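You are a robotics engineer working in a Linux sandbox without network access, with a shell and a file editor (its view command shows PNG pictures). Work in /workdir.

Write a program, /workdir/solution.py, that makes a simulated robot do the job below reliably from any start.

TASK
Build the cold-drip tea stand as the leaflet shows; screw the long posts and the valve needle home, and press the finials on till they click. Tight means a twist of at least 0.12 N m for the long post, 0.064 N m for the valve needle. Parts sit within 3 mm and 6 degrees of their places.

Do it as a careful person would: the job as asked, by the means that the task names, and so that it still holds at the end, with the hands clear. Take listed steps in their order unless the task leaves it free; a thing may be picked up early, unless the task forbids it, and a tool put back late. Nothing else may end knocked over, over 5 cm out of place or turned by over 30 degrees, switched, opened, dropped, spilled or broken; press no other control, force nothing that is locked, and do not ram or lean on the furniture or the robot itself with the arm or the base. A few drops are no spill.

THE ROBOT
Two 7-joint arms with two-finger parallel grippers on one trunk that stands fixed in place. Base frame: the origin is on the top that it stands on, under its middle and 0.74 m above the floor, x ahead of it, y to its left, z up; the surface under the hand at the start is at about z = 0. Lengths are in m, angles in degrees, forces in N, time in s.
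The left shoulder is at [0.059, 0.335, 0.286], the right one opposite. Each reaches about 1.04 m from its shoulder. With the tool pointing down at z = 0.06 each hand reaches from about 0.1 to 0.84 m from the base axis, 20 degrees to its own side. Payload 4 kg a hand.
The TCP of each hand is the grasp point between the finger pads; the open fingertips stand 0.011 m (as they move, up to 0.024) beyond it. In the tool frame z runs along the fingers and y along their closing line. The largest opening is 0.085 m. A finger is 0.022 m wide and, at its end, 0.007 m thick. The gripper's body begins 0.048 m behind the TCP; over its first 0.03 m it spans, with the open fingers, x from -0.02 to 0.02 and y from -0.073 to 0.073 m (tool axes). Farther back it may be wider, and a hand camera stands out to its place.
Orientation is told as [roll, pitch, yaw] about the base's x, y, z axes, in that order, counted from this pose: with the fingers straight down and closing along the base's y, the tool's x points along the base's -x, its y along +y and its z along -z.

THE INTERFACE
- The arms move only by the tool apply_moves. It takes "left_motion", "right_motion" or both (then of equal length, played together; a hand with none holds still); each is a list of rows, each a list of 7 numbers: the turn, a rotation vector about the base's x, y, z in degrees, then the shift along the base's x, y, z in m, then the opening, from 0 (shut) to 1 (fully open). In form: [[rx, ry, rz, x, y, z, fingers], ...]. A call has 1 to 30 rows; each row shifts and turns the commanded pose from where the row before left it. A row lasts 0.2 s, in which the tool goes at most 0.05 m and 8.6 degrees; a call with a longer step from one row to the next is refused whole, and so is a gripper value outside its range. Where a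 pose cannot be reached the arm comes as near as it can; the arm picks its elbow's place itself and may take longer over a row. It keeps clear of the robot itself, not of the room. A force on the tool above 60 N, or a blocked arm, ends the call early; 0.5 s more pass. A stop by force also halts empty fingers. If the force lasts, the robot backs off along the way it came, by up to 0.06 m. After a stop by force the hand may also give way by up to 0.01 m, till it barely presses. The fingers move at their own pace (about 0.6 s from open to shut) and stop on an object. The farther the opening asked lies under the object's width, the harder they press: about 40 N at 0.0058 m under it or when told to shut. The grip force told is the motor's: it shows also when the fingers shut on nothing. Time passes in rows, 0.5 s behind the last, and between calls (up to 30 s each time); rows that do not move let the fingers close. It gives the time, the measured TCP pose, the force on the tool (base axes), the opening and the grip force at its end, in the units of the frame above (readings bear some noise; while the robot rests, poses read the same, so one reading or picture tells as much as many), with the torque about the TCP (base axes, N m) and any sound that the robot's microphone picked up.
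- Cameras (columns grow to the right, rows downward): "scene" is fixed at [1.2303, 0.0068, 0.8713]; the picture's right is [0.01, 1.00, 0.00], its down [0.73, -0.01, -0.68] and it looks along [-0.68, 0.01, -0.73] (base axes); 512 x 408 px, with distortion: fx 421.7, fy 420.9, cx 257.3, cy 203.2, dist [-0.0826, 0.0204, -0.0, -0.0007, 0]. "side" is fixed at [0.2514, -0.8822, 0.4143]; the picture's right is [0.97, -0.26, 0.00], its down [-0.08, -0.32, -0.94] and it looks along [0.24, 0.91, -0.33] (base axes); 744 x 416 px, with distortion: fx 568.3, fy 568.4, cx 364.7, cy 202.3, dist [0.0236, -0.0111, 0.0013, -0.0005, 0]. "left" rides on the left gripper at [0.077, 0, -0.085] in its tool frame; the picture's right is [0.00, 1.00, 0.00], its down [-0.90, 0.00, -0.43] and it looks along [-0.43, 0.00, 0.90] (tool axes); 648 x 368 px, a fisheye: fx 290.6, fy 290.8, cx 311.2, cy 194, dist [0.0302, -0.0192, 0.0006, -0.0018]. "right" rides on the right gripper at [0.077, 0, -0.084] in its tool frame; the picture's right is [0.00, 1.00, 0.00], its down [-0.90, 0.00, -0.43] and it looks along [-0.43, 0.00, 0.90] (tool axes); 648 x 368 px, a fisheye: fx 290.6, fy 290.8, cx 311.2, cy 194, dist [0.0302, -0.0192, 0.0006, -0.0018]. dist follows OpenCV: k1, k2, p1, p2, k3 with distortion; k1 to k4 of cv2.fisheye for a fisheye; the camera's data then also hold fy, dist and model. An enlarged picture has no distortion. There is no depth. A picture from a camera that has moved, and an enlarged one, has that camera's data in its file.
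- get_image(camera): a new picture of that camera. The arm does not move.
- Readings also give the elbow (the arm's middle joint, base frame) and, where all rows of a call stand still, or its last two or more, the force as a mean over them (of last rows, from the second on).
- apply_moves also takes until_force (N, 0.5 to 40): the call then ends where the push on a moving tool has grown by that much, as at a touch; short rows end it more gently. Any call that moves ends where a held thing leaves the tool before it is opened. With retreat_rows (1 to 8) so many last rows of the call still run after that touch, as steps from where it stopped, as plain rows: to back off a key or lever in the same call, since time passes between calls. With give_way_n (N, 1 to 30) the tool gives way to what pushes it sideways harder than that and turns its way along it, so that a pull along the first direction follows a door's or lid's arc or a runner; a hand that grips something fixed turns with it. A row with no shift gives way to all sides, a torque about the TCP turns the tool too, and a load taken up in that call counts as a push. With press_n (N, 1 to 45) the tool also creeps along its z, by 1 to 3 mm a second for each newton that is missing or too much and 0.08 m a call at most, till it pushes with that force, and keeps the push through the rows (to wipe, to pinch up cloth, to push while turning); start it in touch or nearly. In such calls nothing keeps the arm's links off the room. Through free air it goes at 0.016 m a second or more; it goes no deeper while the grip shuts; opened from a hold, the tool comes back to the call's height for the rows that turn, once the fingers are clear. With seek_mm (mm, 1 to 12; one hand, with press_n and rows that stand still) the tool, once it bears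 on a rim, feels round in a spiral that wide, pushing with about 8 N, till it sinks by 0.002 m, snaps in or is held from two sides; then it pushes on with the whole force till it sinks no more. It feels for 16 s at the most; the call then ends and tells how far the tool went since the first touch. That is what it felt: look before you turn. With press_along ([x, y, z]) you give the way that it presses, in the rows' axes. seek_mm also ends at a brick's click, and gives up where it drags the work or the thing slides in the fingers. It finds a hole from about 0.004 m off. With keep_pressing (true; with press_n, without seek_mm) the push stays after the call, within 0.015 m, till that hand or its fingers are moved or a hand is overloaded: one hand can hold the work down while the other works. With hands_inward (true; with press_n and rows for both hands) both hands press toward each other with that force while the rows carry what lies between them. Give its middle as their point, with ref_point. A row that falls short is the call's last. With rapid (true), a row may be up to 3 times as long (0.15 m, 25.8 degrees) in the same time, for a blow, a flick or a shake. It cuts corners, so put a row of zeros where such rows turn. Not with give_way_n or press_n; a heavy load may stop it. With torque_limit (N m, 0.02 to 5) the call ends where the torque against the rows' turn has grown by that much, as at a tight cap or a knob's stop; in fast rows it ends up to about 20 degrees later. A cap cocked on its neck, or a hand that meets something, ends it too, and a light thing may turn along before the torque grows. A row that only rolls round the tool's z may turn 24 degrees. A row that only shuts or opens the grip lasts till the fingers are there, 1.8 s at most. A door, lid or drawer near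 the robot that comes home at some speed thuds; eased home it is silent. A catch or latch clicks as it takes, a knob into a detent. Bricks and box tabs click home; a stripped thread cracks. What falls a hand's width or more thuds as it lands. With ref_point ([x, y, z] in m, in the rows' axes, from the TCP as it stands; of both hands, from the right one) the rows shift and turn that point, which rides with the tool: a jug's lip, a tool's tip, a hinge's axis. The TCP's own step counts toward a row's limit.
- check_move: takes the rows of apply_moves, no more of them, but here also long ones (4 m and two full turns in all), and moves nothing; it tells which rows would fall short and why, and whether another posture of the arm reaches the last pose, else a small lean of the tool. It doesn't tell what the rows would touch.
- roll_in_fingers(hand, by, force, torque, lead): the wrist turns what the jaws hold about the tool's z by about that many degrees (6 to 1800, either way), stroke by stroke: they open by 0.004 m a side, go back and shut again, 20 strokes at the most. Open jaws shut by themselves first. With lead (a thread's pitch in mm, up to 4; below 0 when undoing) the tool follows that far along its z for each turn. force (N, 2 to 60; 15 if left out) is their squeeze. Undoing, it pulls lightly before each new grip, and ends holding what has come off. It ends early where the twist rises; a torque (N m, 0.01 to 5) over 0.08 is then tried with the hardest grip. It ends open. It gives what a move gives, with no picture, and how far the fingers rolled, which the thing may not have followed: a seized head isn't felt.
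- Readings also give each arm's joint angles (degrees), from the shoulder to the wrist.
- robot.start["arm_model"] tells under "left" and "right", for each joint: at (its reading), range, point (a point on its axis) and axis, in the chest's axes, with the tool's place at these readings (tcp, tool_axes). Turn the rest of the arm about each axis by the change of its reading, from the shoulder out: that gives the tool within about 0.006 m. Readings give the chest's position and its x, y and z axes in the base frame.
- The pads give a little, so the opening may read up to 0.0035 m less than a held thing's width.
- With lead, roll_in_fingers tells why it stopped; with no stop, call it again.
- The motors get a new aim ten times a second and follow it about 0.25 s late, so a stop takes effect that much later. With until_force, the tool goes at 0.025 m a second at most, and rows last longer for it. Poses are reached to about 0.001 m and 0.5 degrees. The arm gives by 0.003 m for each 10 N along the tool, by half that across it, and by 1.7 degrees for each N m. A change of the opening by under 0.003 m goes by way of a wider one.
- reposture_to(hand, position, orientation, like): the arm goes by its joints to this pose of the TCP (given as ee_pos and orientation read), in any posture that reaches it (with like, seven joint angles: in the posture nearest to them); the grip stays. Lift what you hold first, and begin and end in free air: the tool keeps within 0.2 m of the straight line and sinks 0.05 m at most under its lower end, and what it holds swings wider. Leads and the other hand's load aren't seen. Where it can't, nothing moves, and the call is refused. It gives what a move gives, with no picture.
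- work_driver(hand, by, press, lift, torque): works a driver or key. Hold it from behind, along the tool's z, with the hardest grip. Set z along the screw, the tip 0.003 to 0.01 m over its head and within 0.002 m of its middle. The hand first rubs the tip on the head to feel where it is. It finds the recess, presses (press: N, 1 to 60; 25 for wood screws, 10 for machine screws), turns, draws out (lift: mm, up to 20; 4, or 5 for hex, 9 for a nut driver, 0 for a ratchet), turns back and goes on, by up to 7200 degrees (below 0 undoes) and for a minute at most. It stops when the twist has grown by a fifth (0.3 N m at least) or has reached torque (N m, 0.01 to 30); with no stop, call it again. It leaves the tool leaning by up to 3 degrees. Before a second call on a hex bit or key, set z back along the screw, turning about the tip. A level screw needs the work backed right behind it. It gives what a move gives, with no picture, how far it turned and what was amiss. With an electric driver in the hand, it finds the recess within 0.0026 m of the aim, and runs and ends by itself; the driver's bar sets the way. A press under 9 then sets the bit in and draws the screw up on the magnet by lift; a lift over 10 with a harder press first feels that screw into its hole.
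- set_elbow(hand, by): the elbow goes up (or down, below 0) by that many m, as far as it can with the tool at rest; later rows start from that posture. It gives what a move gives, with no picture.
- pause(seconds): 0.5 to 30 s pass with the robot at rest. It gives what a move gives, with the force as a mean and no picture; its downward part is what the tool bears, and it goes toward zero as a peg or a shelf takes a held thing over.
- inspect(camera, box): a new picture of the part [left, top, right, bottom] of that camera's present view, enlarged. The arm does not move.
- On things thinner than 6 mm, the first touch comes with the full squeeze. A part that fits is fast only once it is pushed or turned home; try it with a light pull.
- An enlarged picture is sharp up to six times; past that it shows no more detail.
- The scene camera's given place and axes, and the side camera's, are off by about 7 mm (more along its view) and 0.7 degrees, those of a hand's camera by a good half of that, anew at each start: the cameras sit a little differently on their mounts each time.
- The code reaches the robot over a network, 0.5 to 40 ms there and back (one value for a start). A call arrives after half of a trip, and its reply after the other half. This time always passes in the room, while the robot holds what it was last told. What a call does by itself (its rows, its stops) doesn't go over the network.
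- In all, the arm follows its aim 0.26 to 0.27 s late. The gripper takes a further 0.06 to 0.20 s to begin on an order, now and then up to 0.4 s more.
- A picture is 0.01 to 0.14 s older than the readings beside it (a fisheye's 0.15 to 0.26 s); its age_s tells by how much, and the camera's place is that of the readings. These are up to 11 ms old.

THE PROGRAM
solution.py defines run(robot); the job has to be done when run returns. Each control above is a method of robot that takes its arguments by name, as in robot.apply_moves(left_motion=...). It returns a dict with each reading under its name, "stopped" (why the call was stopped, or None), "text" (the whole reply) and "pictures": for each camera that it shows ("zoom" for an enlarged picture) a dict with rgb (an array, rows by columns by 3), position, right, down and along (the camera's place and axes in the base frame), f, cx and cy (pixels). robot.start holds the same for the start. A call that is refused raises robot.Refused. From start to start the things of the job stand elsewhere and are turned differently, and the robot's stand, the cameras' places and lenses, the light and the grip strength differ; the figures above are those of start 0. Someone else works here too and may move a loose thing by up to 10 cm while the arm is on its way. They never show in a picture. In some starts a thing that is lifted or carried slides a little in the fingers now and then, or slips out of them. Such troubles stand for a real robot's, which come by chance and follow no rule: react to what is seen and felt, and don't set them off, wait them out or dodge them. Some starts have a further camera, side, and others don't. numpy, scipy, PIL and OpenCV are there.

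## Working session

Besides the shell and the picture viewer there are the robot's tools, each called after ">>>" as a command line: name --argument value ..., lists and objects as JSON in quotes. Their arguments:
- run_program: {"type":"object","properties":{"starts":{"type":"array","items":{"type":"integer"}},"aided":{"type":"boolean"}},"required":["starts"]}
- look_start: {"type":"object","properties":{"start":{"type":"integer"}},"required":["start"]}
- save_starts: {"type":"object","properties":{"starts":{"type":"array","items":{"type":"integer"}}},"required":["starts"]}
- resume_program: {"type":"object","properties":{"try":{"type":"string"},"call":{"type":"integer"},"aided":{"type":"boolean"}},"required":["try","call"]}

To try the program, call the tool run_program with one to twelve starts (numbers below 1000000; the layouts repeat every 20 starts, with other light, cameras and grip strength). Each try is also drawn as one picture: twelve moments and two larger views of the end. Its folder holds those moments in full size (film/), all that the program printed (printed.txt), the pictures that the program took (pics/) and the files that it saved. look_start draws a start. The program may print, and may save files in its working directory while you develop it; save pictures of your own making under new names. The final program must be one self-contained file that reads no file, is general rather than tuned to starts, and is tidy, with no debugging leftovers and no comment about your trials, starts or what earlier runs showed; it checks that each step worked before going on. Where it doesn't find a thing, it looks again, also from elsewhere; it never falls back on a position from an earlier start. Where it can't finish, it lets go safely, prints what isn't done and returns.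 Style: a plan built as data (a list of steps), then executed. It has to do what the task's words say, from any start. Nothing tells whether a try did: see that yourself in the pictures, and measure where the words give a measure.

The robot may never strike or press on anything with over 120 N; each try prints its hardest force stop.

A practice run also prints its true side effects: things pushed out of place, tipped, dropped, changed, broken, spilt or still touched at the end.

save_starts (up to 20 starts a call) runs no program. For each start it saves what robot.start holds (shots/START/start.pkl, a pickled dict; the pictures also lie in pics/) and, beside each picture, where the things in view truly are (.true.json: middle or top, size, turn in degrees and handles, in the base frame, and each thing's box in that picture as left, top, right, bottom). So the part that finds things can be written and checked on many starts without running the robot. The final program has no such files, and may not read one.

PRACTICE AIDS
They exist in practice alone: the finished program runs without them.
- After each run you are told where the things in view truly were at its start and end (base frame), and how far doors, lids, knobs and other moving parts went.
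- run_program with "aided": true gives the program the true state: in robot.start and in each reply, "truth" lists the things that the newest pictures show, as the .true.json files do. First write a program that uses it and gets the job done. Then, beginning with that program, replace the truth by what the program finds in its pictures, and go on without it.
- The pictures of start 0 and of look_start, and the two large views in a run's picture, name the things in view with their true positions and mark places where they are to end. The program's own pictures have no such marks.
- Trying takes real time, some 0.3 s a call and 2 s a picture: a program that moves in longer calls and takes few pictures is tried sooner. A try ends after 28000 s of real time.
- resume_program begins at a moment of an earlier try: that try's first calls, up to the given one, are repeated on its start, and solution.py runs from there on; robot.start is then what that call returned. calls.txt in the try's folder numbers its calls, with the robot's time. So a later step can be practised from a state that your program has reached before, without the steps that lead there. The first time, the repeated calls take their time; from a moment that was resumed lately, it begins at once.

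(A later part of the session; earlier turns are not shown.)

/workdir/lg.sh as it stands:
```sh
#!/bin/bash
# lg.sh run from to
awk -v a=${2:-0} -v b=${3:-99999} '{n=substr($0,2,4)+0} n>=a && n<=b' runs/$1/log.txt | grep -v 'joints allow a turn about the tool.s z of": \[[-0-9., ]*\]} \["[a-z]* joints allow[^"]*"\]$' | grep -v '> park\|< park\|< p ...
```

```bash
cd /workdir && W=230 ./lg.sh 024_start250 175 300 | grep -v "^.\{14\} *look\|fit \(trial\|measure_stand\|measure_seat\)" | cut -c1-230 | head -150
```

```text
[ 175 376.6] apply L n2 d[0. 0. 0.] -> [431.5 -0.3 122.9] [ 0.2 0.3 -92.6] w22.0 g27 F[ 1.2 -0.4 -0.7] Tz0.02 
[ 176 378.3] apply L n30 d[0. 0. 0.] {'press_n': np.float64(10.0), 'torque_limit': 0.17} -> [431.5 -0.4 122.5] [ 0.1 0.2 -94.5] w22.0 g27 F[-0.1 0.4 0.3] Tz-0.20 STOP  7 (left hand): the torque grew by the amount asked; the comman
[ 176 378.3] < twist 208 3 10.000 0.170 = [1.900,True]
[ 176 378.3] < screw_home = None
[ 176 378.3] > check_fit job(st4 m0 t1438)
[ 177 379.4] apply L n2 d[0. 0. 0.] -> [431.5 -0.3 122.4] [ 0.1 0.2 -94. ] w34.7 g0 F[ 0. -0.4 0.3] Tz0.00 
[ 178 382.1] apply L n11 d[ 0. 0. 97.6] -> [432.1 0.5 220.7] [ 0.1 0.2 -94.1] w34.7 g0 F[-0.1 0.3 1.1] Tz-0.01 
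[ 180 383.1] apply L n2 d[ -3. -39.3 5. ] -> [428.7 -39.7 223.6] [ 0.1 0.3 -94.1] w34.7 g0 F[ 0.6 0.5 -0.7] Tz0.03 
[ 181 383.1] look left [431. 0. 150.] r110 dist163 f402
[ 181 383.1] < measure_seat job(st4 m0 t1438) view181 (431.3,0.3,30.0 h45.2) = (431.8,-0.5,26.0 h45.3)
[ 181 383.1] fit check_fit q0.98 d [-0.6 -0.3 -0. ] rot [-0. 0.2 -0. ]
[ 181 383.1] < check_fit = None
[ 181 383.1] truth long post [-0.2 0.8 0. ] yaw 43.0 tilt 0 z [0.026, 0.146]
[ 181 383.1] < carry_out = True cpu1.3
[ 181 383.1] > carry_out coaster@0,16
[ 181 383.1] > fetch job(st0 m0 t0)
[ 181 383.1] < choose_grasp [coaster(741.3,111.3,10.0 h0.1)s0.69] list7 list24 0.020 = None cpu1.8
[ 181 383.1] > reposition coaster(741.3,111.3,10.0 h0.1)s0.69
[ 181 383.1] < choose_grasp [coaster(741.3,111.3,10.0 h0.1)s0.69] list15 list192 0.040 = [left,coaster(741.3,111.3,10.0 h0.1)s0.69,Grasp(t10 o76 held(-3.7,0.0,26.9 z=(0.174,0.000,-0.985) h180.0))] cpu4.1
[ 181 383.1] > pick left coaster(741.3,111.3,10.0 h0.1)s0.69 Grasp(t10 o76 held(-3.7,0.0,26.9 z=(0.174,0.000,-0.985) h180.0))
[ 183 393.3] apply L n17 d[ 311.8 150.9 -122.9] -> [739.9 112.3 103.4] [ -0.2 10.1 179.6] w76.3 g0 F[-0.4 -0.8 0.2] Tz0.02 
[ 184 393.3] look left [741. 111. 16.] r50 dist195 f1239
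[ 184 393.3] fit confirm q1.00 d [0.1 0.1 0. ] rot [0. 0. 0.]
[ 184 393.3] < confirm left coaster(741.3,111.3,10.0 h0.1)s0.69 = True
[ 184 393.3] truth cork coaster [ 0.6 0.6 -0. ] yaw -77.0 tilt 0 z [0.01, 0.022]
[ 185 395.1] apply L n6 d[ -1.9 -1.9 -25. ] {'until_force': 4.0} -> [738.6 109.9 78.2] [ -0.2 10.1 179.7] w76.3 g0 F[-0.4 -1.4 0.2] Tz0.02 
[ 186 397.4] apply L n9 d[ -0.2 -0.3 -40.7] {'until_force': 4.0} -> [738.9 109.9 37.1] [ -0.3 10.1 179.7] w76.3 g0 F[-0.6 -0.3 0. ] Tz0.03 
[ 187 398.8] apply L n2 d[0. 0. 0.] -> [738.5 109.5 36.8] [ 0. 10.1 179.7] w57.2 g27 F[-0.5 0.1 0.5] Tz-0.02 
[ 188 400.9] apply L n8 d[-7.1 7. 65. ] -> [731. 116.6 103.4] [ 0. 10.2 179.7] w57.2 g27 F[-0.7 -0.7 -0.6] Tz0.02 
[ 188 400.9] > set_down left list192
[ 190 407.0] apply L n22 d[-395.6 -76.1 -25.3] -> [470.9 219.2 176.9] [ 0.3 5.5 108.9] w0.0 g22 F[ 0.6 -1. 0.2] Tz0.00 STOP  14 (left hand): the held thing left the tool; the commanded pose is now the measured one
[ 190 407.0] extra {'heard': 'thud'} ['heard: thud']
[ 191 408.5] apply L n2 d[0. 0. 0.] -> [471.7 219. 176.6] [ 0.4 5.4 109.2] w68.4 g0 F[ 0.2 -0.4 0.7] Tz0.01 
[ 191 408.5] < hover TROUBLE it slipped out of the fingers
[ 191 408.5] < set_down TROUBLE it slipped out of the fingers
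[ 191 408.5] < reposition TROUBLE it slipped out of the fingers
[ 191 408.5] SAY coaster: it slipped out of the fingers
[ 191 408.5] > fetch job(st0 m0 t0)
[ 191 408.5] > take_stock 
[ 193 412.1] apply L n13 d[-311.7 -39. 183.4] -> [161.7 180.8 357.9] [ 0. 0.3 179.9] w68.4 g0 F[ 0.2 -0.1 0. ] Tz0.05 
[ 194 412.1] look left [200. 180. 0.] r1000 dist444 f324
[ 196 414.2] apply L n8 d[260. 0. 0.] -> [420.5 181.1 359.3] [ 0. -0.1 179.9] w68.4 g0 F[-0.2 0.4 -0.2] Tz0.01 
[ 197 414.2] look left [460. 180. 0.] r1000 dist445 f324
[ 199 416.0] apply L n6 d[170.5 20.8 -22.4] -> [590.1 200.8 335.5] [ 3.6 14.4 -179.5] w68.4 g0 F[-0.2 0.2 -0.8] Tz0.00 
[ 200 416.0] look left [720. 180. 0.] r1000 dist444 f324
[ 202 418.4] apply L n9 d[-118.8 253.6 54.1] -> [472.2 456. 391.6] [ -0.2 -0.2 -162.7] w68.4 g0 F[ 1.6 0.4 -0.3] Tz0.00 
[ 203 422.8] repos L n1 d[0 0 0] -> [471.4 454.5 391.8] [ -0.1 0. -162.9] w68.4 g0 F[-1.1 0.8 -0.7] Tz-0.02 
[ 205 427.1] apply R n18 d[-312.3 274.6 28.3] -> [ 159.6 -180.2 419.1] [ 0.1 0.2 179.9] w85.2 g0 F[ 0.1 0.7 -0.1] Tz0.00 
[ 206 427.1] look right [ 200. -180. 0.] r1000 dist499 f324
[ 208 429.3] apply R n8 d[260. 0. -60.] -> [ 419.9 -180. 358.4] [ 0.1 0.1 179.9] w85.2 g0 F[ 0.5 -0.1 -0.4] Tz0.02 
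[ 209 429.3] look right [ 460. -180. 0.] r1000 dist438 f324
[ 211 431.1] apply R n6 d[170.6 -21.1 -22.3] -> [ 588.4 -201.4 336.6] [ -3.7 14.3 179.6] w85.2 g0 F[ 0.7 1.1 -0.5] Tz-0.01 
[ 212 431.1] look right [ 720. -180. 0.] r1000 dist439 f324
[ 212 431.1] < take_stock = None cpu1.0
[ 212 431.1] coaster(566.3,238.8,10.0 h-0.0)s0.67 tilt0
[ 212 431.1] beaker(605.3,-116.5,10.0 h0.8)s0.44 tilt0
[ 212 431.1] shelf(433.8,-242.4,20.0 h44.8)s0.65 tilt0
[ 212 431.1] dripper(564.4,347.6,-0.0 h-0.0)s0.68 tilt0
[ 212 431.1] strainer(654.2,-36.2,10.0 h-0.1)s0.67 tilt0
[ 212 431.1] spreader(679.3,362.2,10.0 h-0.0)s0.75 tilt0
[ 212 431.1] short post(477.6,177.7,10.0 h0.3)s0.44 tilt0
[ 212 431.1] short post(159.4,-164.8,10.7 z=(-0.674,-0.739,0.008) h-98.4)s0.83 tilt90
[ 212 431.1] shelf(370.9,-179.1,20.0 h44.9)s0.54 tilt0
[ 212 431.1] finial(579.3,2.7,10.0 h0.0)s0.56 tilt0
[ 212 431.1] finial(406.7,-65.1,10.0 h-0.0)s0.54 tilt0
[ 212 431.1] tank(687.1,259.6,10.0 h-0.0)s0.65 tilt0
[ 212 431.1] needle(770.2,227.5,10.1 z=(0.013,-0.022,1.000) h0.1)s0.56 tilt1
[ 212 431.1] lid(777.5,334.3,-0.0 h0.0)s0.59 tilt0
[ 212 431.1] > study coaster(566.3,238.8,10.0 h-0.0)s0.67
[ 214 434.7] apply R n13 d[ -93.6 406.9 -159.4] -> [497.1 205.1 177.4] [-11.5 9.4 178.5] w85.2 g0 F[ 0.8 -0.1 -1. ] Tz-0.01 
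[ 215 434.7] look right [566. 239. 16.] r70 dist255 f1076
[ 217 437.7] apply R n12 d[ 30.7 -1.9 -41.8] -> [527.5 204.3 136.3] [ 10.2 3.1 -112.5] w85.2 g0 F[ 0. 0.7 -0.3] Tz-0.05 
[ 218 437.7] look right [566. 239. 16.] r70 dist206 f877
[ 220 441.7] apply R n17 d[ 0.2 12.8 3.1] -> [527.4 217. 139. ] [ 15.3 -32.1 -18. ] w85.2 g0 F[0.3 0.3 1. ] Tz-0.01 
[ 221 441.7] look right [566. 239. 16.] r70 dist206 f878
[ 221 441.7] < study = None
[ 221 441.7] found coaster(565.8,239.2,10.0 h0.0)s0.77 tilt0
[ 221 441.7] truth cork coaster [-1.8 -1.2 -0. ] yaw -121.0 tilt 0 z [0.01, 0.022]
[ 221 441.7] < choose_grasp [coaster(565.8,239.2,10.0 h0.0)s0.77] list7 list24 0.020 = [left,coaster(565.8,239.2,10.0 h0.0)s0.77,Grasp(t0 o76 held(-0.5,0.0,25.3 z=(0.000,0.000,-1.000) h180.0))] cpu2.3
[ 221 441.7] > pick left coaster(565.8,239.2,10.0 h0.0)s0.77 Grasp(t0 o76 held(-0.5,0.0,25.3 z=(0.000,0.000,-1.000) h180.0))
[ 223 450.8] apply R n30 d[ -56.2 -671.1 252.3] -> [ 471.3 -456.3 389.6] [ -0.2 0. 162.9] w85.2 g0 F[-0.2 -0.1 0.3] Tz0.02 
[ 224 451.5] apply R n1 d[0. 0. 0.] -> [ 471.5 -456.2 389.5] [ -0.1 0. 163. ] w85.2 g0 F[-0.4 -0.1 0.2] Tz-0.01 
[ 226 454.7] apply L n13 d[ 94.8 -215.1 -291.5] -> [567.8 238.3 100.4] [ 0. -0.1 -155.8] w76.6 g0 F[ 0. 0.5 -0.8] Tz-0.03 
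[ 227 454.7] look left [566. 239. 16.] r50 dist187 f1196
[ 227 454.7] fit confirm q0.99 d [-0.1 0.1 -0. ] rot [ 0. -0. 0.]
[ 227 454.7] < confirm left coaster(565.8,239.2,10.0 h0.0)s0.77 = True
[ 227 454.7] truth cork coaster [0.3 0.7 0. ] yaw -121.0 tilt 0 z [0.01, 0.022]
[ 228 456.5] apply L n6 d[ -2.1 -1.9 -25. ] {'until_force': 4.0} -> [564.8 237.1 75.3] [ 0. -0.1 -155.8] w76.6 g0 F[ 1.3 0.5 -1.4] Tz-0.01 
[ 229 458.8] apply L n9 d[ -0.4 0.3 -40. ] {'until_force': 4.0} -> [564.3 238.1 34.9] [ 0. -0.1 -155.8] w76.6 g0 F[ 0.4 -0.3 0.2] Tz0.03 
[ 230 460.1] apply L n2 d[0. 0. 0.] -> [564.5 238.1 35.4] [ 0. -0.1 -155.8] w57.5 g27 F[ 0.3 -0.6 -0.2] Tz-0.02 
[ 231 462.5] apply L n9 d[ 0. 0. 65.] -> [564.4 237.3 101.1] [ 0. -0.1 -155.8] w57.5 g27 F[-1.3 0.8 0.1] Tz0.00 
[ 231 462.5] > insert job(st0 m0 t0)
[ 233 466.6] apply L n16 d[ -79.4 -183.8 -28.8] -> [498.8 53.2 81.1] [ -0.1 -0.3 -106.5] w0.0 g22 F[-0.5 0.6 -0.9] Tz-0.01 STOP  16 (left hand): the held thing left the tool; the commanded pose is now the measured one
[ 234 468.1] apply L n2 d[0. 0. 0.] -> [500.5 53. 82.4] [ 0.1 -0.3 -106.4] w68.4 g0 F[-1. -0.8 0. ] Tz0.02 
[ 234 468.1] < hover TROUBLE it slipped out of the fingers
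[ 234 468.1] < insert TROUBLE it slipped out of the fingers
[ 234 468.1] SAY coaster: it slipped out of the fingers
[ 234 468.1] > take_stock 
[ 236 472.0] apply L n16 d[-340.5 127. 277.6] -> [159.7 179. 358.5] [ 0.1 0. 179.6] w68.4 g0 F[ 0.6 0. -0.5] Tz-0.01 
[ 237 472.0] look left [200. 180. 0.] r1000 dist444 f324
[ 239 474.2] apply L n8 d[260. 0. 0.] -> [419.7 178.7 358.3] [ 0.1 -0.1 179.7] w68.4 g0 F[-0.3 0.1 -0.3] Tz0.02 
[ 240 474.2] look left [460. 180. 0.] r1000 dist444 f324
[ 242 475.9] apply L n6 d[170.5 20.8 -22.4] -> [591.8 201.6 335.9] [ 3.5 14.6 -179.9] w68.4 g0 F[-0.1 0. 0.3] Tz0.01 
[ 243 475.9] look left [720. 180. 0.] r1000 dist444 f324
[ 245 478.3] apply L n9 d[-118.8 253.6 54.1] -> [470.4 452.9 391.7] [ -0.1 0. -163.2] w68.4 g0 F[1. 0.2 1. ] Tz-0.01 
[ 246 480.3] repos L n1 d[0 0 0] -> [471.4 454.3 391.5] [ -0.2 0. -162.8] w68.4 g0 F[-0.5 0.3 -0.1] Tz0.01 
[ 248 484.5] apply R n18 d[-311.7 274.4 -31.8] -> [ 158.7 -180. 359.6] [ 0. -0.1 179.8] w85.2 g0 F[-0.2 0.5 -0.3] Tz0.03 
[ 249 484.5] look right [ 200. -180. 0.] r1000 dist439 f324
[ 251 486.7] apply R n8 d[260. 0. 0.] -> [ 420. -180. 359.2] [ 0. -0.1 179.9] w85.2 g0 F[ 0.3 0.4 -0.5] Tz0.03 
[ 252 486.7] look right [ 460. -180. 0.] r1000 dist439 f324
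[ 254 488.5] apply R n6 d[170.6 -21.1 -22.3] -> [ 591.7 -201.3 337.1] [ -3.7 14.6 179.7] w85.2 g0 F[0.1 0.3 0.1] Tz0.03 
[ 255 488.5] look right [ 720. -180. 0.] r1000 dist439 f324
[ 257 494.3] apply R n23 d[-353. 67.4 22.3] -> [ 237.1 -133.9 357.8] [ -0.1 -0.1 -20. ] w85.2 g0 F[ 0.2 -0.2 0.4] Tz-0.01 
[ 258 494.3] look right [ 200. -120. 0.] r1000 dist438 f324
[ 260 496.4] apply R n8 d[260. 0. 0.] -> [ 498.6 -134.6 357. ] [ -0.1 0. -20.1] w85.2 g0 F[-0.4 0.3 -0.5] Tz0.02 
[ 261 496.4] look right [ 460. -120. 0.] r1000 dist437 f324
[ 263 498.2] apply R n6 d[170.4 -29.3 -4.1] -> [ 668.7 -165.4 350.3] [ 9.4 -11.8 -21. ] w85.2 g0 F[ 0.1 -0.4 0.4] Tz0.00 
[ 264 498.2] look right [ 720. -120. 0.] r1000 dist434 f324
[ 266 504.0] apply R n26 d[-196.3 -291.5 35.9] -> [ 471.5 -457.6 388.7] [ -0.4 0. 163.1] w85.2 g0 F[ 0.6 -0.1 0.2] Tz-0.01 
[ 267 505.8] repos R n1 d[0 0 0] -> [ 471.5 -454.5 392. ] [ 0.1 0. 163.2] w85.2 g0 F[-0.5 0.4 0.5] Tz-0.01 
[ 269 511.2] apply L n24 d[-233.8 -320.6 -31.5] -> [238.5 135.1 359.3] [ 0.4 -0.1 19.8] w85.3 g0 F[-1.2 -0.6 -0.3] Tz-0.01 
[ 270 511.2] look left [200. 120. 0.] r1000 dist445 f324
[ 272 513.3] apply L n8 d[260. 0. 0.] -> [496.5 134.7 360.1] [ 0.4 -0.1 19.9] w85.3 g0 F[0.2 0.7 0.3] Tz0.02 
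[ 273 513.3] look left [460. 120. 0.] r1000 dist446 f324
[ 275 515.1] apply L n6 d[170.3 29. -4.1] -> [668.4 165.8 357.3] [ -9.2 -11.8 20.8] w85.3 g0 F[0. 0.3 0. ] Tz-0.04 
[ 276 515.1] look left [720. 120. 0.] r1000 dist447 f324
[ 278 519.7] apply L n15 d[-391.4 93.4 -1.9] -> [274.4 258.4 353.4] [12.2 -8.9 98.8] w85.3 g0 F[ 0.4 -0.2 -0.1] Tz0.01 
[ 279 519.7] look left [200. 260. 0.] r1000 dist444 f324
[ 281 521.4] apply L n6 d[176.6 43.3 6. ] -> [453.6 302.1 359.4] [ 0.5 -0.1 100.1] w85.3 g0 F[-0.4 -1. 0. ] Tz-0.03 
[ 282 521.4] look left [460. 260. 0.] r1000 dist445 f324
[ 284 523.2] apply L n6 d[167.8 10.3 -15.2] -> [621. 311.2 343.1] [-14.1 4. 99.6] w85.3 g0 F[-0.4 -0.6 0.1] Tz-0.01 
[ 285 523.2] look left [720. 260. 0.] r1000 dist444 f324
[ 287 527.0] apply L n16 d[-149.1 144.7 46.9] -> [470.2 456.4 391.6] [ 0.4 0.2 -163.1] w85.3 g0 F[ 0.1 -0.1 -0.4] Tz0.02 
[ 289 530.8] apply R n15 d[-195.7 199.8 -37.8] -> [ 274.9 -253.9 352.9] [-11.8 -9.4 -99.2] w85.2 g0 F[-1. 0.4 0.6] Tz-0.02 
[ 290 530.8] look right [ 200. -260. 0.] r1000 dist439 f324
[ 292 532.6] apply R n6 d[177.3 -44.7 5.8] -> [ 453.3 -299. 359.1] [ -0.1 0. -100.1] w85.2 g0 F[ 0.1 -0.1 -1.4] Tz-0.05 
[ 293 532.6] look right [ 460. -260. 0.] r1000 dist439 f324
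[ 295 534.4] apply R n6 d[167.8 -10.5 -15.2] -> [ 620.9 -309.1 345.7] [ 14.3 4.5 -99.6] w85.2 g0 F[-0.4 -0.2 -0.4] Tz0.04 
[ 296 534.4] look right [ 720. -260. 0.] r1000 dist441 f324
[ 296 534.4] > study short post(158.6,-165.1,11.1 z=(-0.677,-0.736,0.018) h-132.0)s0.52
[ 298 554.4] apply R n18 d[-484.4 101.2 -211.9] -> [ 136.9 -207.4 134.6] [ -4.6 -14.3 -99. ] w85.2 g0 F[0.3 0. 0.5] Tz0.00 
[ 299 554.4] look right [ 129. -197. 12.] r85 dist199 f671
```

```bash
cd /workdir && W=200 ./lg.sh 024_start250 299 370 | grep -v "apply\|repos\| look " | cut -c1-200 | head -110
```

```text
[ 306 567.9] < study = None cpu2.4
[ 306 567.9] found short post(159.7,-164.7,10.8 z=(-0.674,-0.739,0.007) h-82.5)s0.76 tilt90
[ 306 567.9] truth short post [-1.4 -0.1 -0. ] yaw -42.0 tilt 90 z [-0.001, 0.023]
[ 306 567.9] < take_stock = None cpu21.1
[ 306 567.9] coaster(563.7,237.3,10.0 h0.0)s0.00 tilt0
[ 306 567.9] beaker(604.8,-117.4,10.0 h-0.1)s0.47 tilt0
[ 306 567.9] shelf(372.3,-180.5,20.0 h44.8)s0.65 tilt0
[ 306 567.9] dripper(566.6,345.4,-0.0 h-0.2)s0.68 tilt0
[ 306 567.9] strainer(654.3,-38.2,10.0 h-0.1)s0.66 tilt0
[ 306 567.9] spreader(681.8,360.2,10.0 h-0.0)s0.76 tilt0
[ 306 567.9] short post(477.3,176.6,10.0 h0.2)s0.64 tilt0
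[ 306 567.9] short post(159.7,-164.7,10.8 z=(-0.674,-0.739,0.007) h-82.5)s0.76 tilt90
[ 306 567.9] shelf(433.4,-242.5,20.0 h45.0)s0.69 tilt0
[ 306 567.9] finial(578.6,1.3,10.0 h0.1)s0.66 tilt0
[ 306 567.9] finial(405.5,-66.2,10.0 h-0.0)s0.62 tilt0
[ 306 567.9] tank(688.5,258.2,10.0 h0.3)s0.65 tilt0
[ 306 567.9] needle(772.9,226.0,10.0 z=(-0.018,0.015,1.000) h0.0)s0.58 tilt1
[ 306 567.9] lid(780.1,332.2,0.0 h0.1)s0.63 tilt0
[ 306 567.9] > check_fit job(st1 m1 t0)
[ 309 573.5] fit measure_stand q0.77 d [-0.3 0.3 0.1] rot [-0. -0. -0.2]
[ 309 573.5] < measure_seat job(st1 m1 t0) view309 (484.5,52.8,26.0 h45.3) = (484.2,53.1,26.0 h45.1)
[ 309 573.5] fit check_fit q0.74 d [ 0. -1.2 0. ] rot [ 0.4 0.1 -0. ]
[ 315 582.6] fit <genexpr> q0.65 d [-0.1 -1.2 -0.2] rot [ 0.3 -0.3 -0. ]
[ 315 582.6] fit <genexpr> q0.60 d [-0.3 -1.3 -1.8] rot [ 0.9 -0.3 0. ]
[ 315 582.6] fit <genexpr> q0.69 d [ 0.2 -0.6 -2.1] rot [ 0.3 -1.7 0. ]
[ 315 582.6] fit <genexpr> q0.58 d [-0. -0.3 -1. ] rot [ 3.7 0.8 -0. ]
[ 315 582.6] fit <genexpr> q0.67 d [ 0.1 -1. -0.9] rot [ 0.7 -0.4 0. ]
[ 315 582.6] fit <genexpr> q0.61 d [ 0.1 -0.9 0. ] rot [ 1. -0.6 0.1]
[ 315 582.6] < check_fit = None
[ 315 582.6] truth stand plinth [-0.1 1.1 -8. ] yaw 45.0 tilt 0 z [0.01, 0.037]
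[ 315 582.6] < carry_out = True cpu35.2
[ 315 582.6] > carry_out beaker@0,28
[ 315 582.6] > fetch job(st0 m0 t0)
[ 315 582.6] > study beaker(604.8,-117.4,10.0 h-0.1)s0.47
[ 325 600.5] < study = None cpu2.9
[ 325 600.5] found beaker(604.0,-117.7,10.0 h-0.1)s0.59 tilt0
[ 325 600.5] truth white beaker [ 1. -0.3 -0. ] yaw -162.0 tilt 0 z [0.01, 0.074]
[ 325 600.5] < choose_grasp [beaker(604.0,-117.7,10.0 h-0.1)s0.59] list7 list24 0.018 = [right,beaker(604.0,-117.7,10.0 h-0.1)s0.59,Grasp(t0 o72 held(0.0,0.0,55.6 z=(0.000,0.000,-1.000) h180.0))] cpu1
[ 325 600.5] > pick right beaker(604.0,-117.7,10.0 h-0.1)s0.59 Grasp(t0 o72 held(0.0,0.0,55.6 z=(0.000,0.000,-1.000) h180.0))
[ 328 606.0] fit confirm q0.97 d [-0.1 0.2 0. ] rot [0. 0. 0.2]
[ 328 606.0] < confirm right beaker(604.0,-117.7,10.0 h-0.1)s0.59 = True
[ 328 606.0] truth white beaker [ 0.1 1.5 -0. ] yaw -162.0 tilt 0 z [0.01, 0.074]
[ 332 614.4] > insert job(st0 m0 t0)
[ 335 617.5] fit trial q0.92 d [-0.8 0.6 1. ] rot [0.4 0.3 0. ]
[ 335 617.5] held (0.5,0.3,55.3 z=(-0.000,0.007,-1.000) h180.0)
[ 335 617.5] truth white beaker [-0.4 0.4 -0. ] yaw -162.0 tilt 0 z [0.055, 0.12]
[ 335 617.5] < hover right list24 0.018 = [(484.2,53.1,38.0 h-149.9),view335]
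[ 335 617.5] fit measure_stand q0.71 d [ 0.4 -0.8 0. ] rot [ 0. 0. -0.1]
[ 335 617.5] fit measure_seat q0.17 d [ 0. -0. -0.] rot [-0. 0. 0.]
[ 335 617.5] < measure_seat job(st0 m1 t0) view335 (467.3,40.8,56.0 z=(0.005,-0.007,1.000) h-149.6) = (484.5,51.1,38.0 h44.9)
[ 339 622.0] < insert = None
[ 339 622.0] > check_fit job(st2 m0 t0)
[ 344 626.9] fit measure_stand q0.80 d [-0.1 0.4 0.2] rot [0. 0. 0.]
[ 344 626.9] fit measure_seat q0.35 d [-0.1 0.1 -0. ] rot [-0. -0. -0.]
[ 344 626.9] < measure_seat job(st2 m0 t0) view344 (484.6,52.3,38.0 h44.9) = (484.4,51.5,38.0 h45.0)
[ 344 626.9] fit check_fit q0.40 d [ 1.2 -0.5 0. ] rot [-1.2 -0.2 0. ]
[ 350 634.0] fit <genexpr> q0.37 d [ 1.8 -1.2 -0.6] rot [-1.1 -1.2 -0. ]
[ 350 634.0] fit <genexpr> q0.37 d [ 1.8 -1.2 -0.6] rot [-1.1 -1.2 -0. ]
[ 350 634.0] fit <genexpr> q0.26 d [-0. -0.8 0.1] rot [-1.5 0.4 -0. ]
[ 350 634.0] fit <genexpr> q0.32 d [2.1 1.2 0.2] rot [ 1.2 -2.6 0.1]
[ 350 634.0] fit <genexpr> q0.24 d [-0.3 -0.4 -0.2] rot [ 0.1 -0.5 -0. ]
[ 350 634.0] fit <genexpr> q0.32 d [-1.5 -1.2 0.4] rot [-1.4 -0. 0. ]
[ 350 634.0] > study beaker(486.2,50.3,37.4 z=(-0.021,0.019,1.000) h45.0)s1.00 stand(484.5,52.7,10.0 h45.0)s1.00 [[0.330,0,30],[0.330,90,30],[0.330,180,30],[0.330,-90,30]]
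[ 363 653.0] < study = None cpu6.2
[ 363 653.0] found beaker(486.2,50.3,37.4 z=(-0.021,0.019,1.000) h45.0)s0.00 tilt2
[ 363 653.0] truth white beaker [-8.5 0.1 -4.4] yaw -175.0 tilt 19 z [0.024, 0.105]
[ 363 653.0] < check_fit TROUBLE it does not sit in its place
[ 363 653.0] SAY beaker: it does not sit in its place
[ 363 653.0] > take_stock 
```

```bash
cd /workdir && cat dev/lib.py dev/t47.py dev/sv.py dev/t27.py
```

```text
import pickle,glob,json,sys,os
for f in sorted(glob.glob('/workdir/'+os.environ.get('SRC','src')+'/m*.py')): exec(compile(open(f).read(),f,'exec'))
np.set_printoptions(precision=4,suppress=True,linewidth=170)
def draw(view,items,scale=1):
    im=cv2.resize(view.image.astype(np.uint8)[:,:,::-1],None,fx=scale,fy=scale,interpolation=cv2.INTER_CUBIC).copy()
    for shape,place in items:
        uv=edges_in_view(view,shape,place).pixel
        for p in uv: cv2.circle(im,tuple(np.round(((p+.5)*scale-.5)*16).astype(int)),12,(255,0,255),-1,cv2.LINE_AA,4)
    return im
def grid(ims,cols,w,out):
    ims=[cv2.resize(i,(w,int(i.shape[0]*w/i.shape[1])),interpolation=cv2.INTER_AREA) for i in ims]
    h=max(i.shape[0] for i in ims)
    ims=[np.vstack([i,np.zeros((h-i.shape[0],w,3),np.uint8)]) for i in ims]
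    while len(ims)%cols: ims.append(ims[0]*0)
    cv2.imwrite(out,np.vstack([np.hstack(ims[k:k+cols]) for k in range(0,len(ims),cols)]))
def survey(i):
    return pickle.load(open(sorted(glob.glob(f'/workdir/runs/01[12]_start{i}/survey.pkl'))[0],'rb'))
def ray(v,uv):
    d=np.r_[(np.array(uv)-v.centre)/v.focal,1]; return v.eye,unit(v.pose[:3,:3]@d)
def tri(obs):
    A=np.zeros((3,3));b=np.zeros(3)
    for v,uv in obs:
        o,d=ray(v,uv); M=np.eye(3)-np.outer(d,d); A+=M; b+=M@o
    return np.linalg.solve(A,b)
def onplane(v,uv,z):
    o,d=ray(v,uv); return o+d*(z-o[2])/d[2]
NAMES={'stand plinth':'plinth','cork coaster':'coaster','white beaker':'beaker','stand shelf':'shelf','short post':'short post','green dripper':'dripper','leaf strainer':'strainer','red spreader':'spreader','water tank':'tank','tank lid':'lid','long post':'long post','brass finial':'finial'}
def truth(i):
    out={}
    for f in glob.glob(f'/workdir/shots/{i}/pics/*.true.json'):
        for t in json.load(open(f))['things']: out[(t['name'],tuple(t['centre']))]=dict(t,kind=NAMES[t['name']])
    return list(out.values())
def views_of(i,cams=None):
    cams=cams or {h:Camera() for h in HANDS}; out=[]
    for z in survey(i)['views'][:12]:
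        T=z['tool'][z['hand']] if isinstance(z['tool'],dict) else z['tool']
        v=View(z,cams[z['hand']],T,0.085); v.hand=z['hand']; v.tag=z['tag']; out.append(v)
    for h in HANDS: cams[h].mat_colour=mat_colour([v for v in out if v.hand==h and v.tag=='survey'])
    return cams,out
def calibrated(i):
    M=pickle.load(open('/workdir/dev/mounts.pkl','rb'))[i]
    return views_of(i,{h:Camera(M[h]) for h in HANDS})
PAL={"mat":(90,60,30),"table":(60,90,90),"floor":(0,50,50),"white":(255,255,255),"black":(0,0,0),"steel":(140,140,140),"glass":(255,220,0),"wood":(120,190,240),"glossy wood":(220,200,255),"shaded wood":(40,100,180),"dark wood":(160,0,160),"brass":(0,255,255),"green":(0,200,0),"leaves":(120,255,160),"red":(0,0,255),"orange":(0,140,255)}
def classmap(v):
    return sum(v.colours[k][...,None]/255*np.array(c) for k,c in PAL.items()).clip(0,255).astype(np.uint8)
def run_views(run):
    out={}; f=open(f'/workdir/runs/{run}/views.pkl','rb')
    while True:
        try: d=pickle.load(f)
        except EOFError: break
        out[d['n']]=d
    g=sorted(glob.glob(f'/workdir/runs/{run}/pics/*_zoom.png'),key=lambda f:int(os.path.basename(f).split('_')[0]))
    if len(g)!=len(out): print('pics',len(g),'views',len(out))
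    for d,f in zip(list(out.values())[::-1],g[::-1]): d['file']=f
    return out
def load_view(run,d):
    rgb=cv2.imread(d['file'])[:,:,::-1]; G=d['given']
    v=View(dict(rgb=rgb,f=d['f'],cx=d['c'][0],cy=d['c'][1],right=G[:3,0],down=G[:3,1],along=G[:3,2],position=G[:3,3]),Camera(d['mount'],d['mat']),d['tool'],d['width']); v.d=d; v.n=d['n']
    return v
# search on the stand, from the pictures of failed checks
exec(open('/workdir/dev/t27.py').read().split("S=studies")[0])
CASES={'253':('needle',(655,666,714,717,720)),'248':('beaker',(322,325,328)),'250':('beaker',None),'256':('dripper',None),'241':('strainer',(412,415,419)),'252':('shelf',(398,401,405))}
ims=[]
for key in sys.argv[1:] or CASES:
    name,ns=CASES[key]; run='023_start'+key; V=run_views(run)
    if ns is None:
        n0=int([l for l in open(f'runs/{run}/log.txt') if 'not in its place' in l][0][1:5]); ns=[n for n in V if n<=n0][-3:]
    ns=[n for n in ns if n in V]
    vs=[load_view(run,V[n]) for n in ns]; d=vs[-1].d
    things=[Thing(n,p) for n,p in d['things'] if n in GRIPS]; built=things[len(things)-d['built']:]
    T=[t for v in vs for t in (v.d['truth']['things'] if isinstance(v.d['truth'],dict) else v.d['truth']) if NAMES.get(t['name'])==name]
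    mid=built[0].pose[:2,3]; region=(mid-.17,mid+.17,.002)
    s=Search(vs,table_of(run),*region,built)
    for x in things:
        if x.name!=name or x in built: s.claim(x)
    out=[]
    for lab,s in [('table',s)]+[(t.name,Search(vs,Ledge.on(t),*region,built)) for t in built if t.shape.radius>.025]:
        t0=time.time(); r=s.study(name); out.append(r)
        print(key,name,lab,f's{r.score:.2f}',r.score and (apply(r.place,SHAPES[name].middle).round(4),round(angle(r.place[:3,2],UP))),f'{time.time()-t0:.1f}s',flush=True)
    print('   truth',[(t['centre'],t['tilt']) for t in T][-2:])
    r=surest(out); pickle.dump(r.place,open(f'/tmp/pose{key}.pkl','wb'))
    if r.score: ims+=[crop(v,apply(r.place,SHAPES[name].middle),SHAPES[name].reach*1.5,[(SHAPES[name],r.place)]) for v in (vs*3)[:3]]
grid(ims,6,300,'pics/sv.png')
# sv.py run n1 n2 ... : views with what the program believed
exec(open('/workdir/dev/lib.py').read())
run=sys.argv[1]; V=run_views(run); ims=[]
for n in sys.argv[2:]:
    v=load_view(run,V[int(n)]); d=v.d
    items=[(SHAPES[k],p) for k,p in d['things'] if k in GRIPS and not os.environ.get('RAW')]
    if d['load'] and not os.environ.get('RAW'): items.append((SHAPES[d['load']],d['tool']@d['held']))
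    im=draw(v,items); cv2.putText(im,n,(5,20),0,.7,(0,255,255),2); ims.append(im)
c=int(os.environ.get('C',3)); grid(ims,c,min(648,1800//c),'/workdir/pics/sv.png')
exec(open('/workdir/dev/lib.py').read()); exec(open('/workdir/dev/studies.py').read())
import time
TABLES={}
def table_of(run):
    if run not in TABLES:
        D=list(run_views(run).values()); last={d['hand']:d for d in D[:40]}
        TABLES[run]=Table([load_view(run,dict(d,mount=last[d['hand']]['mount'],mat=last[d['hand']]['mat'])) for d in D[:6]])
    return TABLES[run]
S=studies(sys.argv[1]+'_start*',name=sys.argv[2] if len(sys.argv)>2 and sys.argv[2]!='all' else None)
pick=[int(a) for a in sys.argv[3:]]
for k,s in enumerate(S):
    if pick and k not in pick: continue
    vs=study_views(s); t=s['truth']; t0=time.time(); spot=s['spot'][:2]
    d=vs[-1].d; things=[Thing(n,p) for n,p in d['things'] if n in GRIPS]
    things=[x for x in things if not (x.name==s['name'] and np.linalg.norm(x.middle-s['spot'])<0.003)]
    built=things[len(things)-d['built']:] if d['built'] else []
    search=Search(vs,table_of(s['run']),spot-max(0.04,SHAPES[s["name"]].reach),spot+max(0.04,SHAPES[s["name"]].reach),0.002,built if 'Ledge' in globals() else [(b.shape,b.pose) for b in built])
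    for x in things: search.claim(x)
    place,*_,score=search.study(s['name']) if hasattr(search,'study') else search.find(s['name'],count=12,reach=0.008,enough=0.85)
    if place is None: print(k,s['run'][-3:],s['views'][0],s['name'],'NONE',t and t['tilt']); continue
    tilt=angle(place[:3,2],UP); e=np.linalg.norm(apply(place,SHAPES[s['name']].middle)-t['centre'])*1000 if t else -1
    bad=(not t and score>SURE) or t and (e>3 or abs(tilt-t['tilt'])>6 or score<SURE)
    print(k,s['run'][-3:],s['views'][0],s['name'],f"s{score:.2f} e{e:.1f} T{tilt:.0f}/{t and t['tilt']} {time.time()-t0:.1f}s",'BAD' if bad else '',flush=True)
```

```bash
cd /workdir && cat src/m3*.py
```

```text
# ---------------------------------------------------------------- pictures

# Mean and spread of log(red / green), log(blue / green) and log brightness, all relative to the mat.
COLOURS = {
    "mat": ((0.0, 0.0, -0.1), (0.02, 0.035, 0.3)),
    "table": ((0.19, -0.32, 0.2), (0.02, 0.03, 0.25)),
    "floor": ((0.24, -0.55, -0.4), (0.03, 0.06, 0.25)),
    "white": ((0.13, -0.18, 0.15), (0.025, 0.04, 0.3)),
    "paper": ((0.17, -0.225, 0.33), (0.015, 0.02, 0.2)),
    "black": ((0.13, -0.15, -1.0), (0.03, 0.04, 0.45)),
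    "steel": ((0.08, -0.14, -0.55), (0.06, 0.1, 0.25)),
    "glass": ((0.05, -0.14, -0.05), (0.03, 0.05, 0.2)),
    "wood": ((0.36, -0.52, 0.15), (0.04, 0.07, 0.25)),
    "glossy wood": ((0.26, -0.31, 0.42), (0.04, 0.08, 0.15)),
    "shaded wood": ((0.35, -0.37, -0.4), (0.07, 0.13, 0.2)),
    "dark wood": ((0.3, -0.22, -0.9), (0.08, 0.1, 0.3)),
    "brass": ((0.36, -1.05, -0.45), (0.07, 0.22, 0.45)),
    "green": ((-0.33, -0.53, -0.7), (0.12, 0.1, 0.45)),
    "leaves": ((-0.06, -0.5, -0.5), (0.07, 0.1, 0.3)),
    "red": ((1.05, -0.24, -0.3), (0.28, 0.07, 0.4)),
    "orange": ((0.75, -0.95, 0.0), (0.15, 0.22, 0.3)),
}


def log_colour(rgb):
    log = np.log(rgb + 8.0)
    return np.stack([log[..., 0] - log[..., 1], log[..., 2] - log[..., 1], log.mean(-1)], -1)


def mat_colour(views):
    """The colour of the mat, which is the large blue area in the views."""
    seen = np.concatenate([log_colour(v.image[::4, ::4])[v.clear[::2, ::2] > 0] for v in views])
    seen = seen[seen[:, 2] > np.median(seen[:, 2]) - 0.5]
    blueness = seen[:, 1] - seen[:, 0]
    return np.median(seen[blueness > np.percentile(blueness, 96) - 0.08], 0)


@dataclass
class Camera:
    """What is learnt about a hand's camera: how it sits on its mount, and how it sees the mat."""
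    mount: np.ndarray = field(default_factory=lambda: np.eye(4))
    mat_colour: np.ndarray = None
    sightings: list = field(default_factory=list)  # views of the plinth, with its pose in them


def camera_pose(picture):
    axes = np.stack([picture[k] for k in ("right", "down", "along")], 1)
    return pose(Rotation.from_matrix(axes).as_matrix(), picture["position"])


class View:
    """An enlarged picture from a hand's camera, taken with the tool at this pose and opening.

    Maps of what its pixels show have half its size.
    """

    def __init__(self, picture, camera, tool, width):
        self.camera, self.tool, self.width = camera, tool, width
        self.focal, self.centre = picture["f"], np.array([picture["cx"], picture["cy"]])
        self.given = camera_pose(picture)
        self.image = cv2.GaussianBlur(np.ascontiguousarray(picture["rgb"], np.uint8), (0, 0), 0.8)
        self.mask_hand()

    @property
    def pose(self):
        return self.given @ self.camera.mount

    @property
    def eye(self):
        return self.pose[:3, 3]

    def mask_hand(self):
        """Marks the pixels that show the room, rather than the picture's border or the hand."""
        self.clear = np.zeros(self.image[::2, ::2].shape[:2], np.uint8)
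        self.clear[2:-2, 2:-2] = 1
        for block in hand_blocks(self.width)[:7]:
            self.paint(self.clear, apply(self.tool, block), 0, int(self.focal / 100) + 1)

    def paint(self, mask, points, value, border):
        """Fills the outline of the points in a map."""
        hull = cv2.convexHull(np.round(np.clip(self.project(points) / 2, -3000, 3000)).astype(np.int32))
        cv2.fillConvexPoly(mask, hull, value)
        cv2.polylines(mask, [hull], True, value, border)

    def project(self, points, camera=None):
        """Where points of the base frame lie in the picture."""
        p = apply(inverse(self.pose if camera is None else camera), points)
        return p[..., :2] / np.maximum(p[..., 2:], 0.01) * self.focal + self.centre

    def read(self, values, uv):
        """A map's values at the picture's pixels uv."""
        at = np.clip(uv / 2 + 0.5, 0, np.array(values.shape[::-1]) - 1).astype(int)
        return values[at[..., 1], at[..., 0]]

    def lay_flat(self, values, grid, z):
        """A map's values at the points of a grid at the height z."""
        corner, step = grid[0, 0], grid[1, 1] - grid[0, 0]
        plane = np.array([[0, step[0], corner[0]], [step[1], 0, corner[1]], [0, 0, z], [0, 0, 1]])
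        lens = np.array([[self.focal, 0, self.centre[0]], [0, self.focal, self.centre[1]], [0, 0, 2]])
        return cv2.warpPerspective(values, lens @ inverse(self.pose)[:3] @ plane, grid.shape[1::-1],
                                   flags=cv2.INTER_NEAREST | cv2.WARP_INVERSE_MAP)

    @cached_property
    def colours(self):
        """For each of the COLOURS, a map of how likely each pixel shows it (0 to 255)."""
        seen = log_colour(cv2.pyrDown(np.float32(self.image))) - np.float32(self.camera.mat_colour)
        odds = {name: np.exp(-0.5 * np.sum(((seen - np.float32(mean)) / np.float32(spread)) ** 2, -1))
                / np.sqrt(np.prod(spread), dtype=np.float32) for name, (mean, spread) in COLOURS.items()}
        total = sum(odds.values()) + 0.2
        return {name: cv2.GaussianBlur(np.uint8(255 * value / total), (3, 3), 0.5) for name, value in odds.items()}

    def likeness(self, colours):
        return sum(np.float32(self.colours[name]) for name in colours) * self.clear / 255

    def shows(self, uv):
        return self.read(self.clear, uv) > 0

    def shows_points(self, points, uv):
        """The same for points at these pixels; the fingers cannot hide what lies between them."""
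        framed = np.all((uv > 4) & (uv < np.array(self.image.shape[1::-1]) - 4), -1)
        between = np.abs((points - self.tool[:3, 3]) @ self.tool[:3, 1]) < self.width / 2 - MM
        return self.shows(uv) | framed & between

    def sample(self, uv):
        uv = np.float32(uv)
        return np.float32(cv2.remap(self.image, uv[..., 0], uv[..., 1], cv2.INTER_LINEAR, None, cv2.BORDER_REPLICATE))


@dataclass
class Edges:
    """The edge points of a shape that a view shows, and where and how clearly they were found in it."""
    view: View
    point: np.ndarray  # in the shape's frame
    pixel: np.ndarray
    across: np.ndarray
    metres: np.ndarray  # a pixel's size there
    length: np.ndarray  # of the edge that the point stands for, as it is seen
    strength: np.ndarray = None

    def errors(self, place, camera=None):
        uv = self.view.project(apply(place, self.point), camera)
        return np.sum((uv - self.pixel) * self.across, 1) * self.metres

    def distinct_length(self):
        """The lengths, shared out where several edges run together in the picture."""
        size = 5 * MM
        cell = np.round(self.pixel * self.metres.sum() / max(len(self.metres), 1) / size) @ [1, 10000]
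        cell = np.unique(cell, return_inverse=True)[1]
        return self.length * np.minimum(1, 1.1 * size / np.bincount(cell, self.length)[cell])


class Fit(NamedTuple):
    """A pose laid on pictures, the share of the shape's edges that were found, and the length of all of them."""
    place: np.ndarray
    quality: float
    length: float

    @property
    def evidence(self):
        """Edges that are found speak for the pose, and those that are missing against it."""
        return self.length * (self.quality - 0.35)


def edges_in_view(view, shape, place, screens=()):
    """The edges that the shape would show at that place, behind the screens (shape, pose)."""
    index = shape.visible_edges(apply(inverse(place), view.eye))
    points = apply(place, shape.point[index])
    uv = view.project(points)
    along = view.project(points + shape.tangent[index] @ place[:3, :3].T) - uv
    metres = (points - view.eye) @ view.pose[:3, 2] / view.focal
    length = np.linalg.norm(along, axis=1) * metres
    keep = view.shows_points(points, uv) & (length > 0.2 * np.linalg.norm(shape.tangent[index], axis=1))
    for other, other_place in screens:
        back = inverse(other_place)
        keep[keep] = ~other.blocks(apply(back, points[keep]), apply(back, view.eye))
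    across = unit(along[keep])[:, ::-1] * [1, -1]
    return Edges(view, shape.point[index[keep]], uv[keep], across, metres[keep], length[keep], np.zeros(keep.sum()))


def match_edges(view, shape, place, spread, screens=()):
    """Looks across each edge of the shape, about spread metres far, for an edge in the picture that runs alike."""
    edges = edges_in_view(view, shape, place, screens)
    if not len(edges.point):
        return edges
    sigma = max(spread / np.median(edges.metres), 1.0)
    step = max(0.5, sigma / 12)
    offsets = np.arange(-int(2.5 * sigma / step) - 3, int(2.5 * sigma / step) + 4) * step
    line = edges.pixel[:, None] + edges.across[:, None] * offsets[:, None]
    aside = (edges.across[:, ::-1] * [1, -1])[:, None] * 1.5
    left, middle, right = (view.sample(line + k * aside) for k in (-1, 0, 1))
    colours = (left + middle + right) / 3
    slope = np.linalg.norm(colours[:, 2:] - colours[:, :-2], axis=2) / (2 * step)
    slope -= np.linalg.norm(left - right, axis=2)[:, 1:-1] / 3
    slope /= 40 + colours[:, 1:-1].mean(2)
    peak = (slope[:, 1:-1] > slope[:, :-2]) & (slope[:, 1:-1] >= slope[:, 2:])
    merit = peak * np.minimum(slope[:, 1:-1], 0.15) * np.exp(-0.5 * (offsets[2:-2] / sigma) ** 2)
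    best, row = merit.argmax(1) + 1, np.arange(len(line))
    a, b, c = slope[row, best - 1], slope[row, best], slope[row, best + 1]
    offset = offsets[best + 1] + step * np.clip(0.5 * (a - c) / (a - 2 * b + c - 1e-9), -0.5, 0.5)
    edges.pixel = edges.pixel + edges.across * offset[:, None]
    edges.strength = np.clip((b - 0.01) / 0.04, 0, 1) * (merit.max(1) > 0)
    return edges


def best_shift(shape, views, place, axes, reach, screens=(), steps=8):
    """The pose shifted along two axes, by up to reach, to where the pictures have most of the shape's edges."""
    span = np.linspace(-reach, reach, 2 * steps + 1)
    shifts = (span[:, None, None] * axes[0] + span[:, None] * axes[1]).reshape(-1, 3)
    merit = np.zeros(len(shifts))
    for view in views:
        edges = edges_in_view(view, shape, place, screens)
        if len(edges.point):
            points = apply(place, edges.point[::2])[:, None] + shifts
            uv = view.project(points)
            half = max(0.6 * reach / steps / np.median(edges.metres), 1.0) * edges.across[::2, None]
            a, b = view.sample(uv + half), view.sample(uv - half)
            contrast = np.linalg.norm(a - b, axis=2) / (40 + (a + b).mean(2) / 2)
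            merit += np.average(np.minimum(contrast, 0.3) * view.shows_points(points, uv), 0, edges.length[::2])
    return moved(place, shifts[np.argmax(merit * (1 - 0.05 * np.linalg.norm(shifts, axis=1) / reach))])


def robust_step(errors, strength, count, spread, prior=None):
    """One Gauss-Newton step; errors(step) and prior(step) give residuals, the latter in sigmas."""
    probes = np.eye(count) * 1e-5
    now = errors(np.zeros(count))
    slopes = np.stack([errors(p) - now for p in probes], 1) / 1e-5
    weight = strength / (1 + (now / (0.6 * spread)) ** 2) ** 2 / (2 * spread) ** 2
    normal, pull = slopes.T @ (slopes * weight[:, None]), slopes.T @ (weight * now)
    if prior:
        off = prior(np.zeros(count))
        bend = np.stack([prior(p) - off for p in probes], 1) / 1e-5
        normal, pull = normal + bend.T @ bend, pull + bend.T @ off
    return -np.linalg.solve(normal + np.eye(count) * 1e2, pull)


def fit_pose(shape, views, start, sigma, frame=None, spreads=(3, 2, 1.5, 1, 0.6, 0.4), screens=(), slack=0.6 * MM):
    """Lays the shape on the pictures' edges.

    sigma tells how far it may shift (mm) and turn (degrees) from start, along the axes of frame.
    """
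    frame = pose(None, apply(start, shape.middle)) if frame is None else frame
    scale = np.maximum(sigma, 1e-3) * np.repeat([MM, np.pi / 180], 3)
    local, state = inverse(frame) @ start, np.zeros(6)

    def placed(step):
        return frame @ nudged(np.eye(4), state + step) @ local

    for spread in spreads:
        matches = [match_edges(view, shape, placed(0), spread * MM, screens) for view in views]
        strength = np.concatenate([m.strength for m in matches])
        if len(strength) < 8:
            return Fit(start, 0.0, 0.0)

        def errors(step):
            return np.concatenate([m.errors(placed(step)) for m in matches])

        for _ in range(2):
            state = state + robust_step(errors, strength, 6, spread * MM, lambda step: (state + step) / scale)
    limit = np.concatenate([np.maximum(slack, 0.9 * m.metres) for m in matches])
    length, found = np.concatenate([m.distinct_length() for m in matches]), np.abs(errors(0)) < limit
    return Fit(placed(0), np.average(np.minimum(2 * strength, 1) * found, weights=length), length.sum())


def calibrate(camera, views, plinth):
    """Finds the camera's seat on its mount from these and earlier views of the plinth.

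    Returns the plinth's pose, or None if the views do not show it there.
    """
    sightings, before = [*camera.sightings, (views, plinth)], camera.mount
    scale = np.repeat([5 * MM, np.radians(0.5)], 3)
    state = np.r_[before[:3, 3], np.radians(turn_between(np.eye(4), before)), np.zeros(3 * len(sightings))]

    def placed(step):
        """The mount, and the plinth's pose in each sighting."""
        mount, shifts = (state + step)[:6], (state + step)[6:].reshape(-1, 3)
        return nudged(np.eye(4), mount), [nudged(place, [x, y, 0, 0, 0, yaw])
                                          for (_, place), (x, y, yaw) in zip(sightings, shifts)]

    def errors(step):
        mount, places = placed(step)
        return np.concatenate([m.errors(places[k], m.view.given @ mount) for k, m in matches])

    for spread in (6, 5, 4, 3, 2, 1.5, 1, 0.7, 0.5, 0.4, 0.3)[3 * bool(camera.sightings):]:
        camera.mount, places = placed(0)
        matches = [(k, match_edges(view, SHAPES["plinth"], places[k], spread * MM))
                   for k, (seen, _) in enumerate(sightings) for view in seen]
        strength = np.concatenate([m.strength for _, m in matches])
        for _ in range(2):
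            state += robust_step(errors, strength, len(state), spread * MM, lambda step: (state + step)[:6] / scale)
    camera.mount, places = placed(0)
    if fit_pose(SHAPES["plinth"], views, places[-1], np.zeros(6), spreads=(0.4,)).quality < 0.45:
        camera.mount = before
        return None
    camera.sightings.append((views, places[-1]))
    return places[-1]
```

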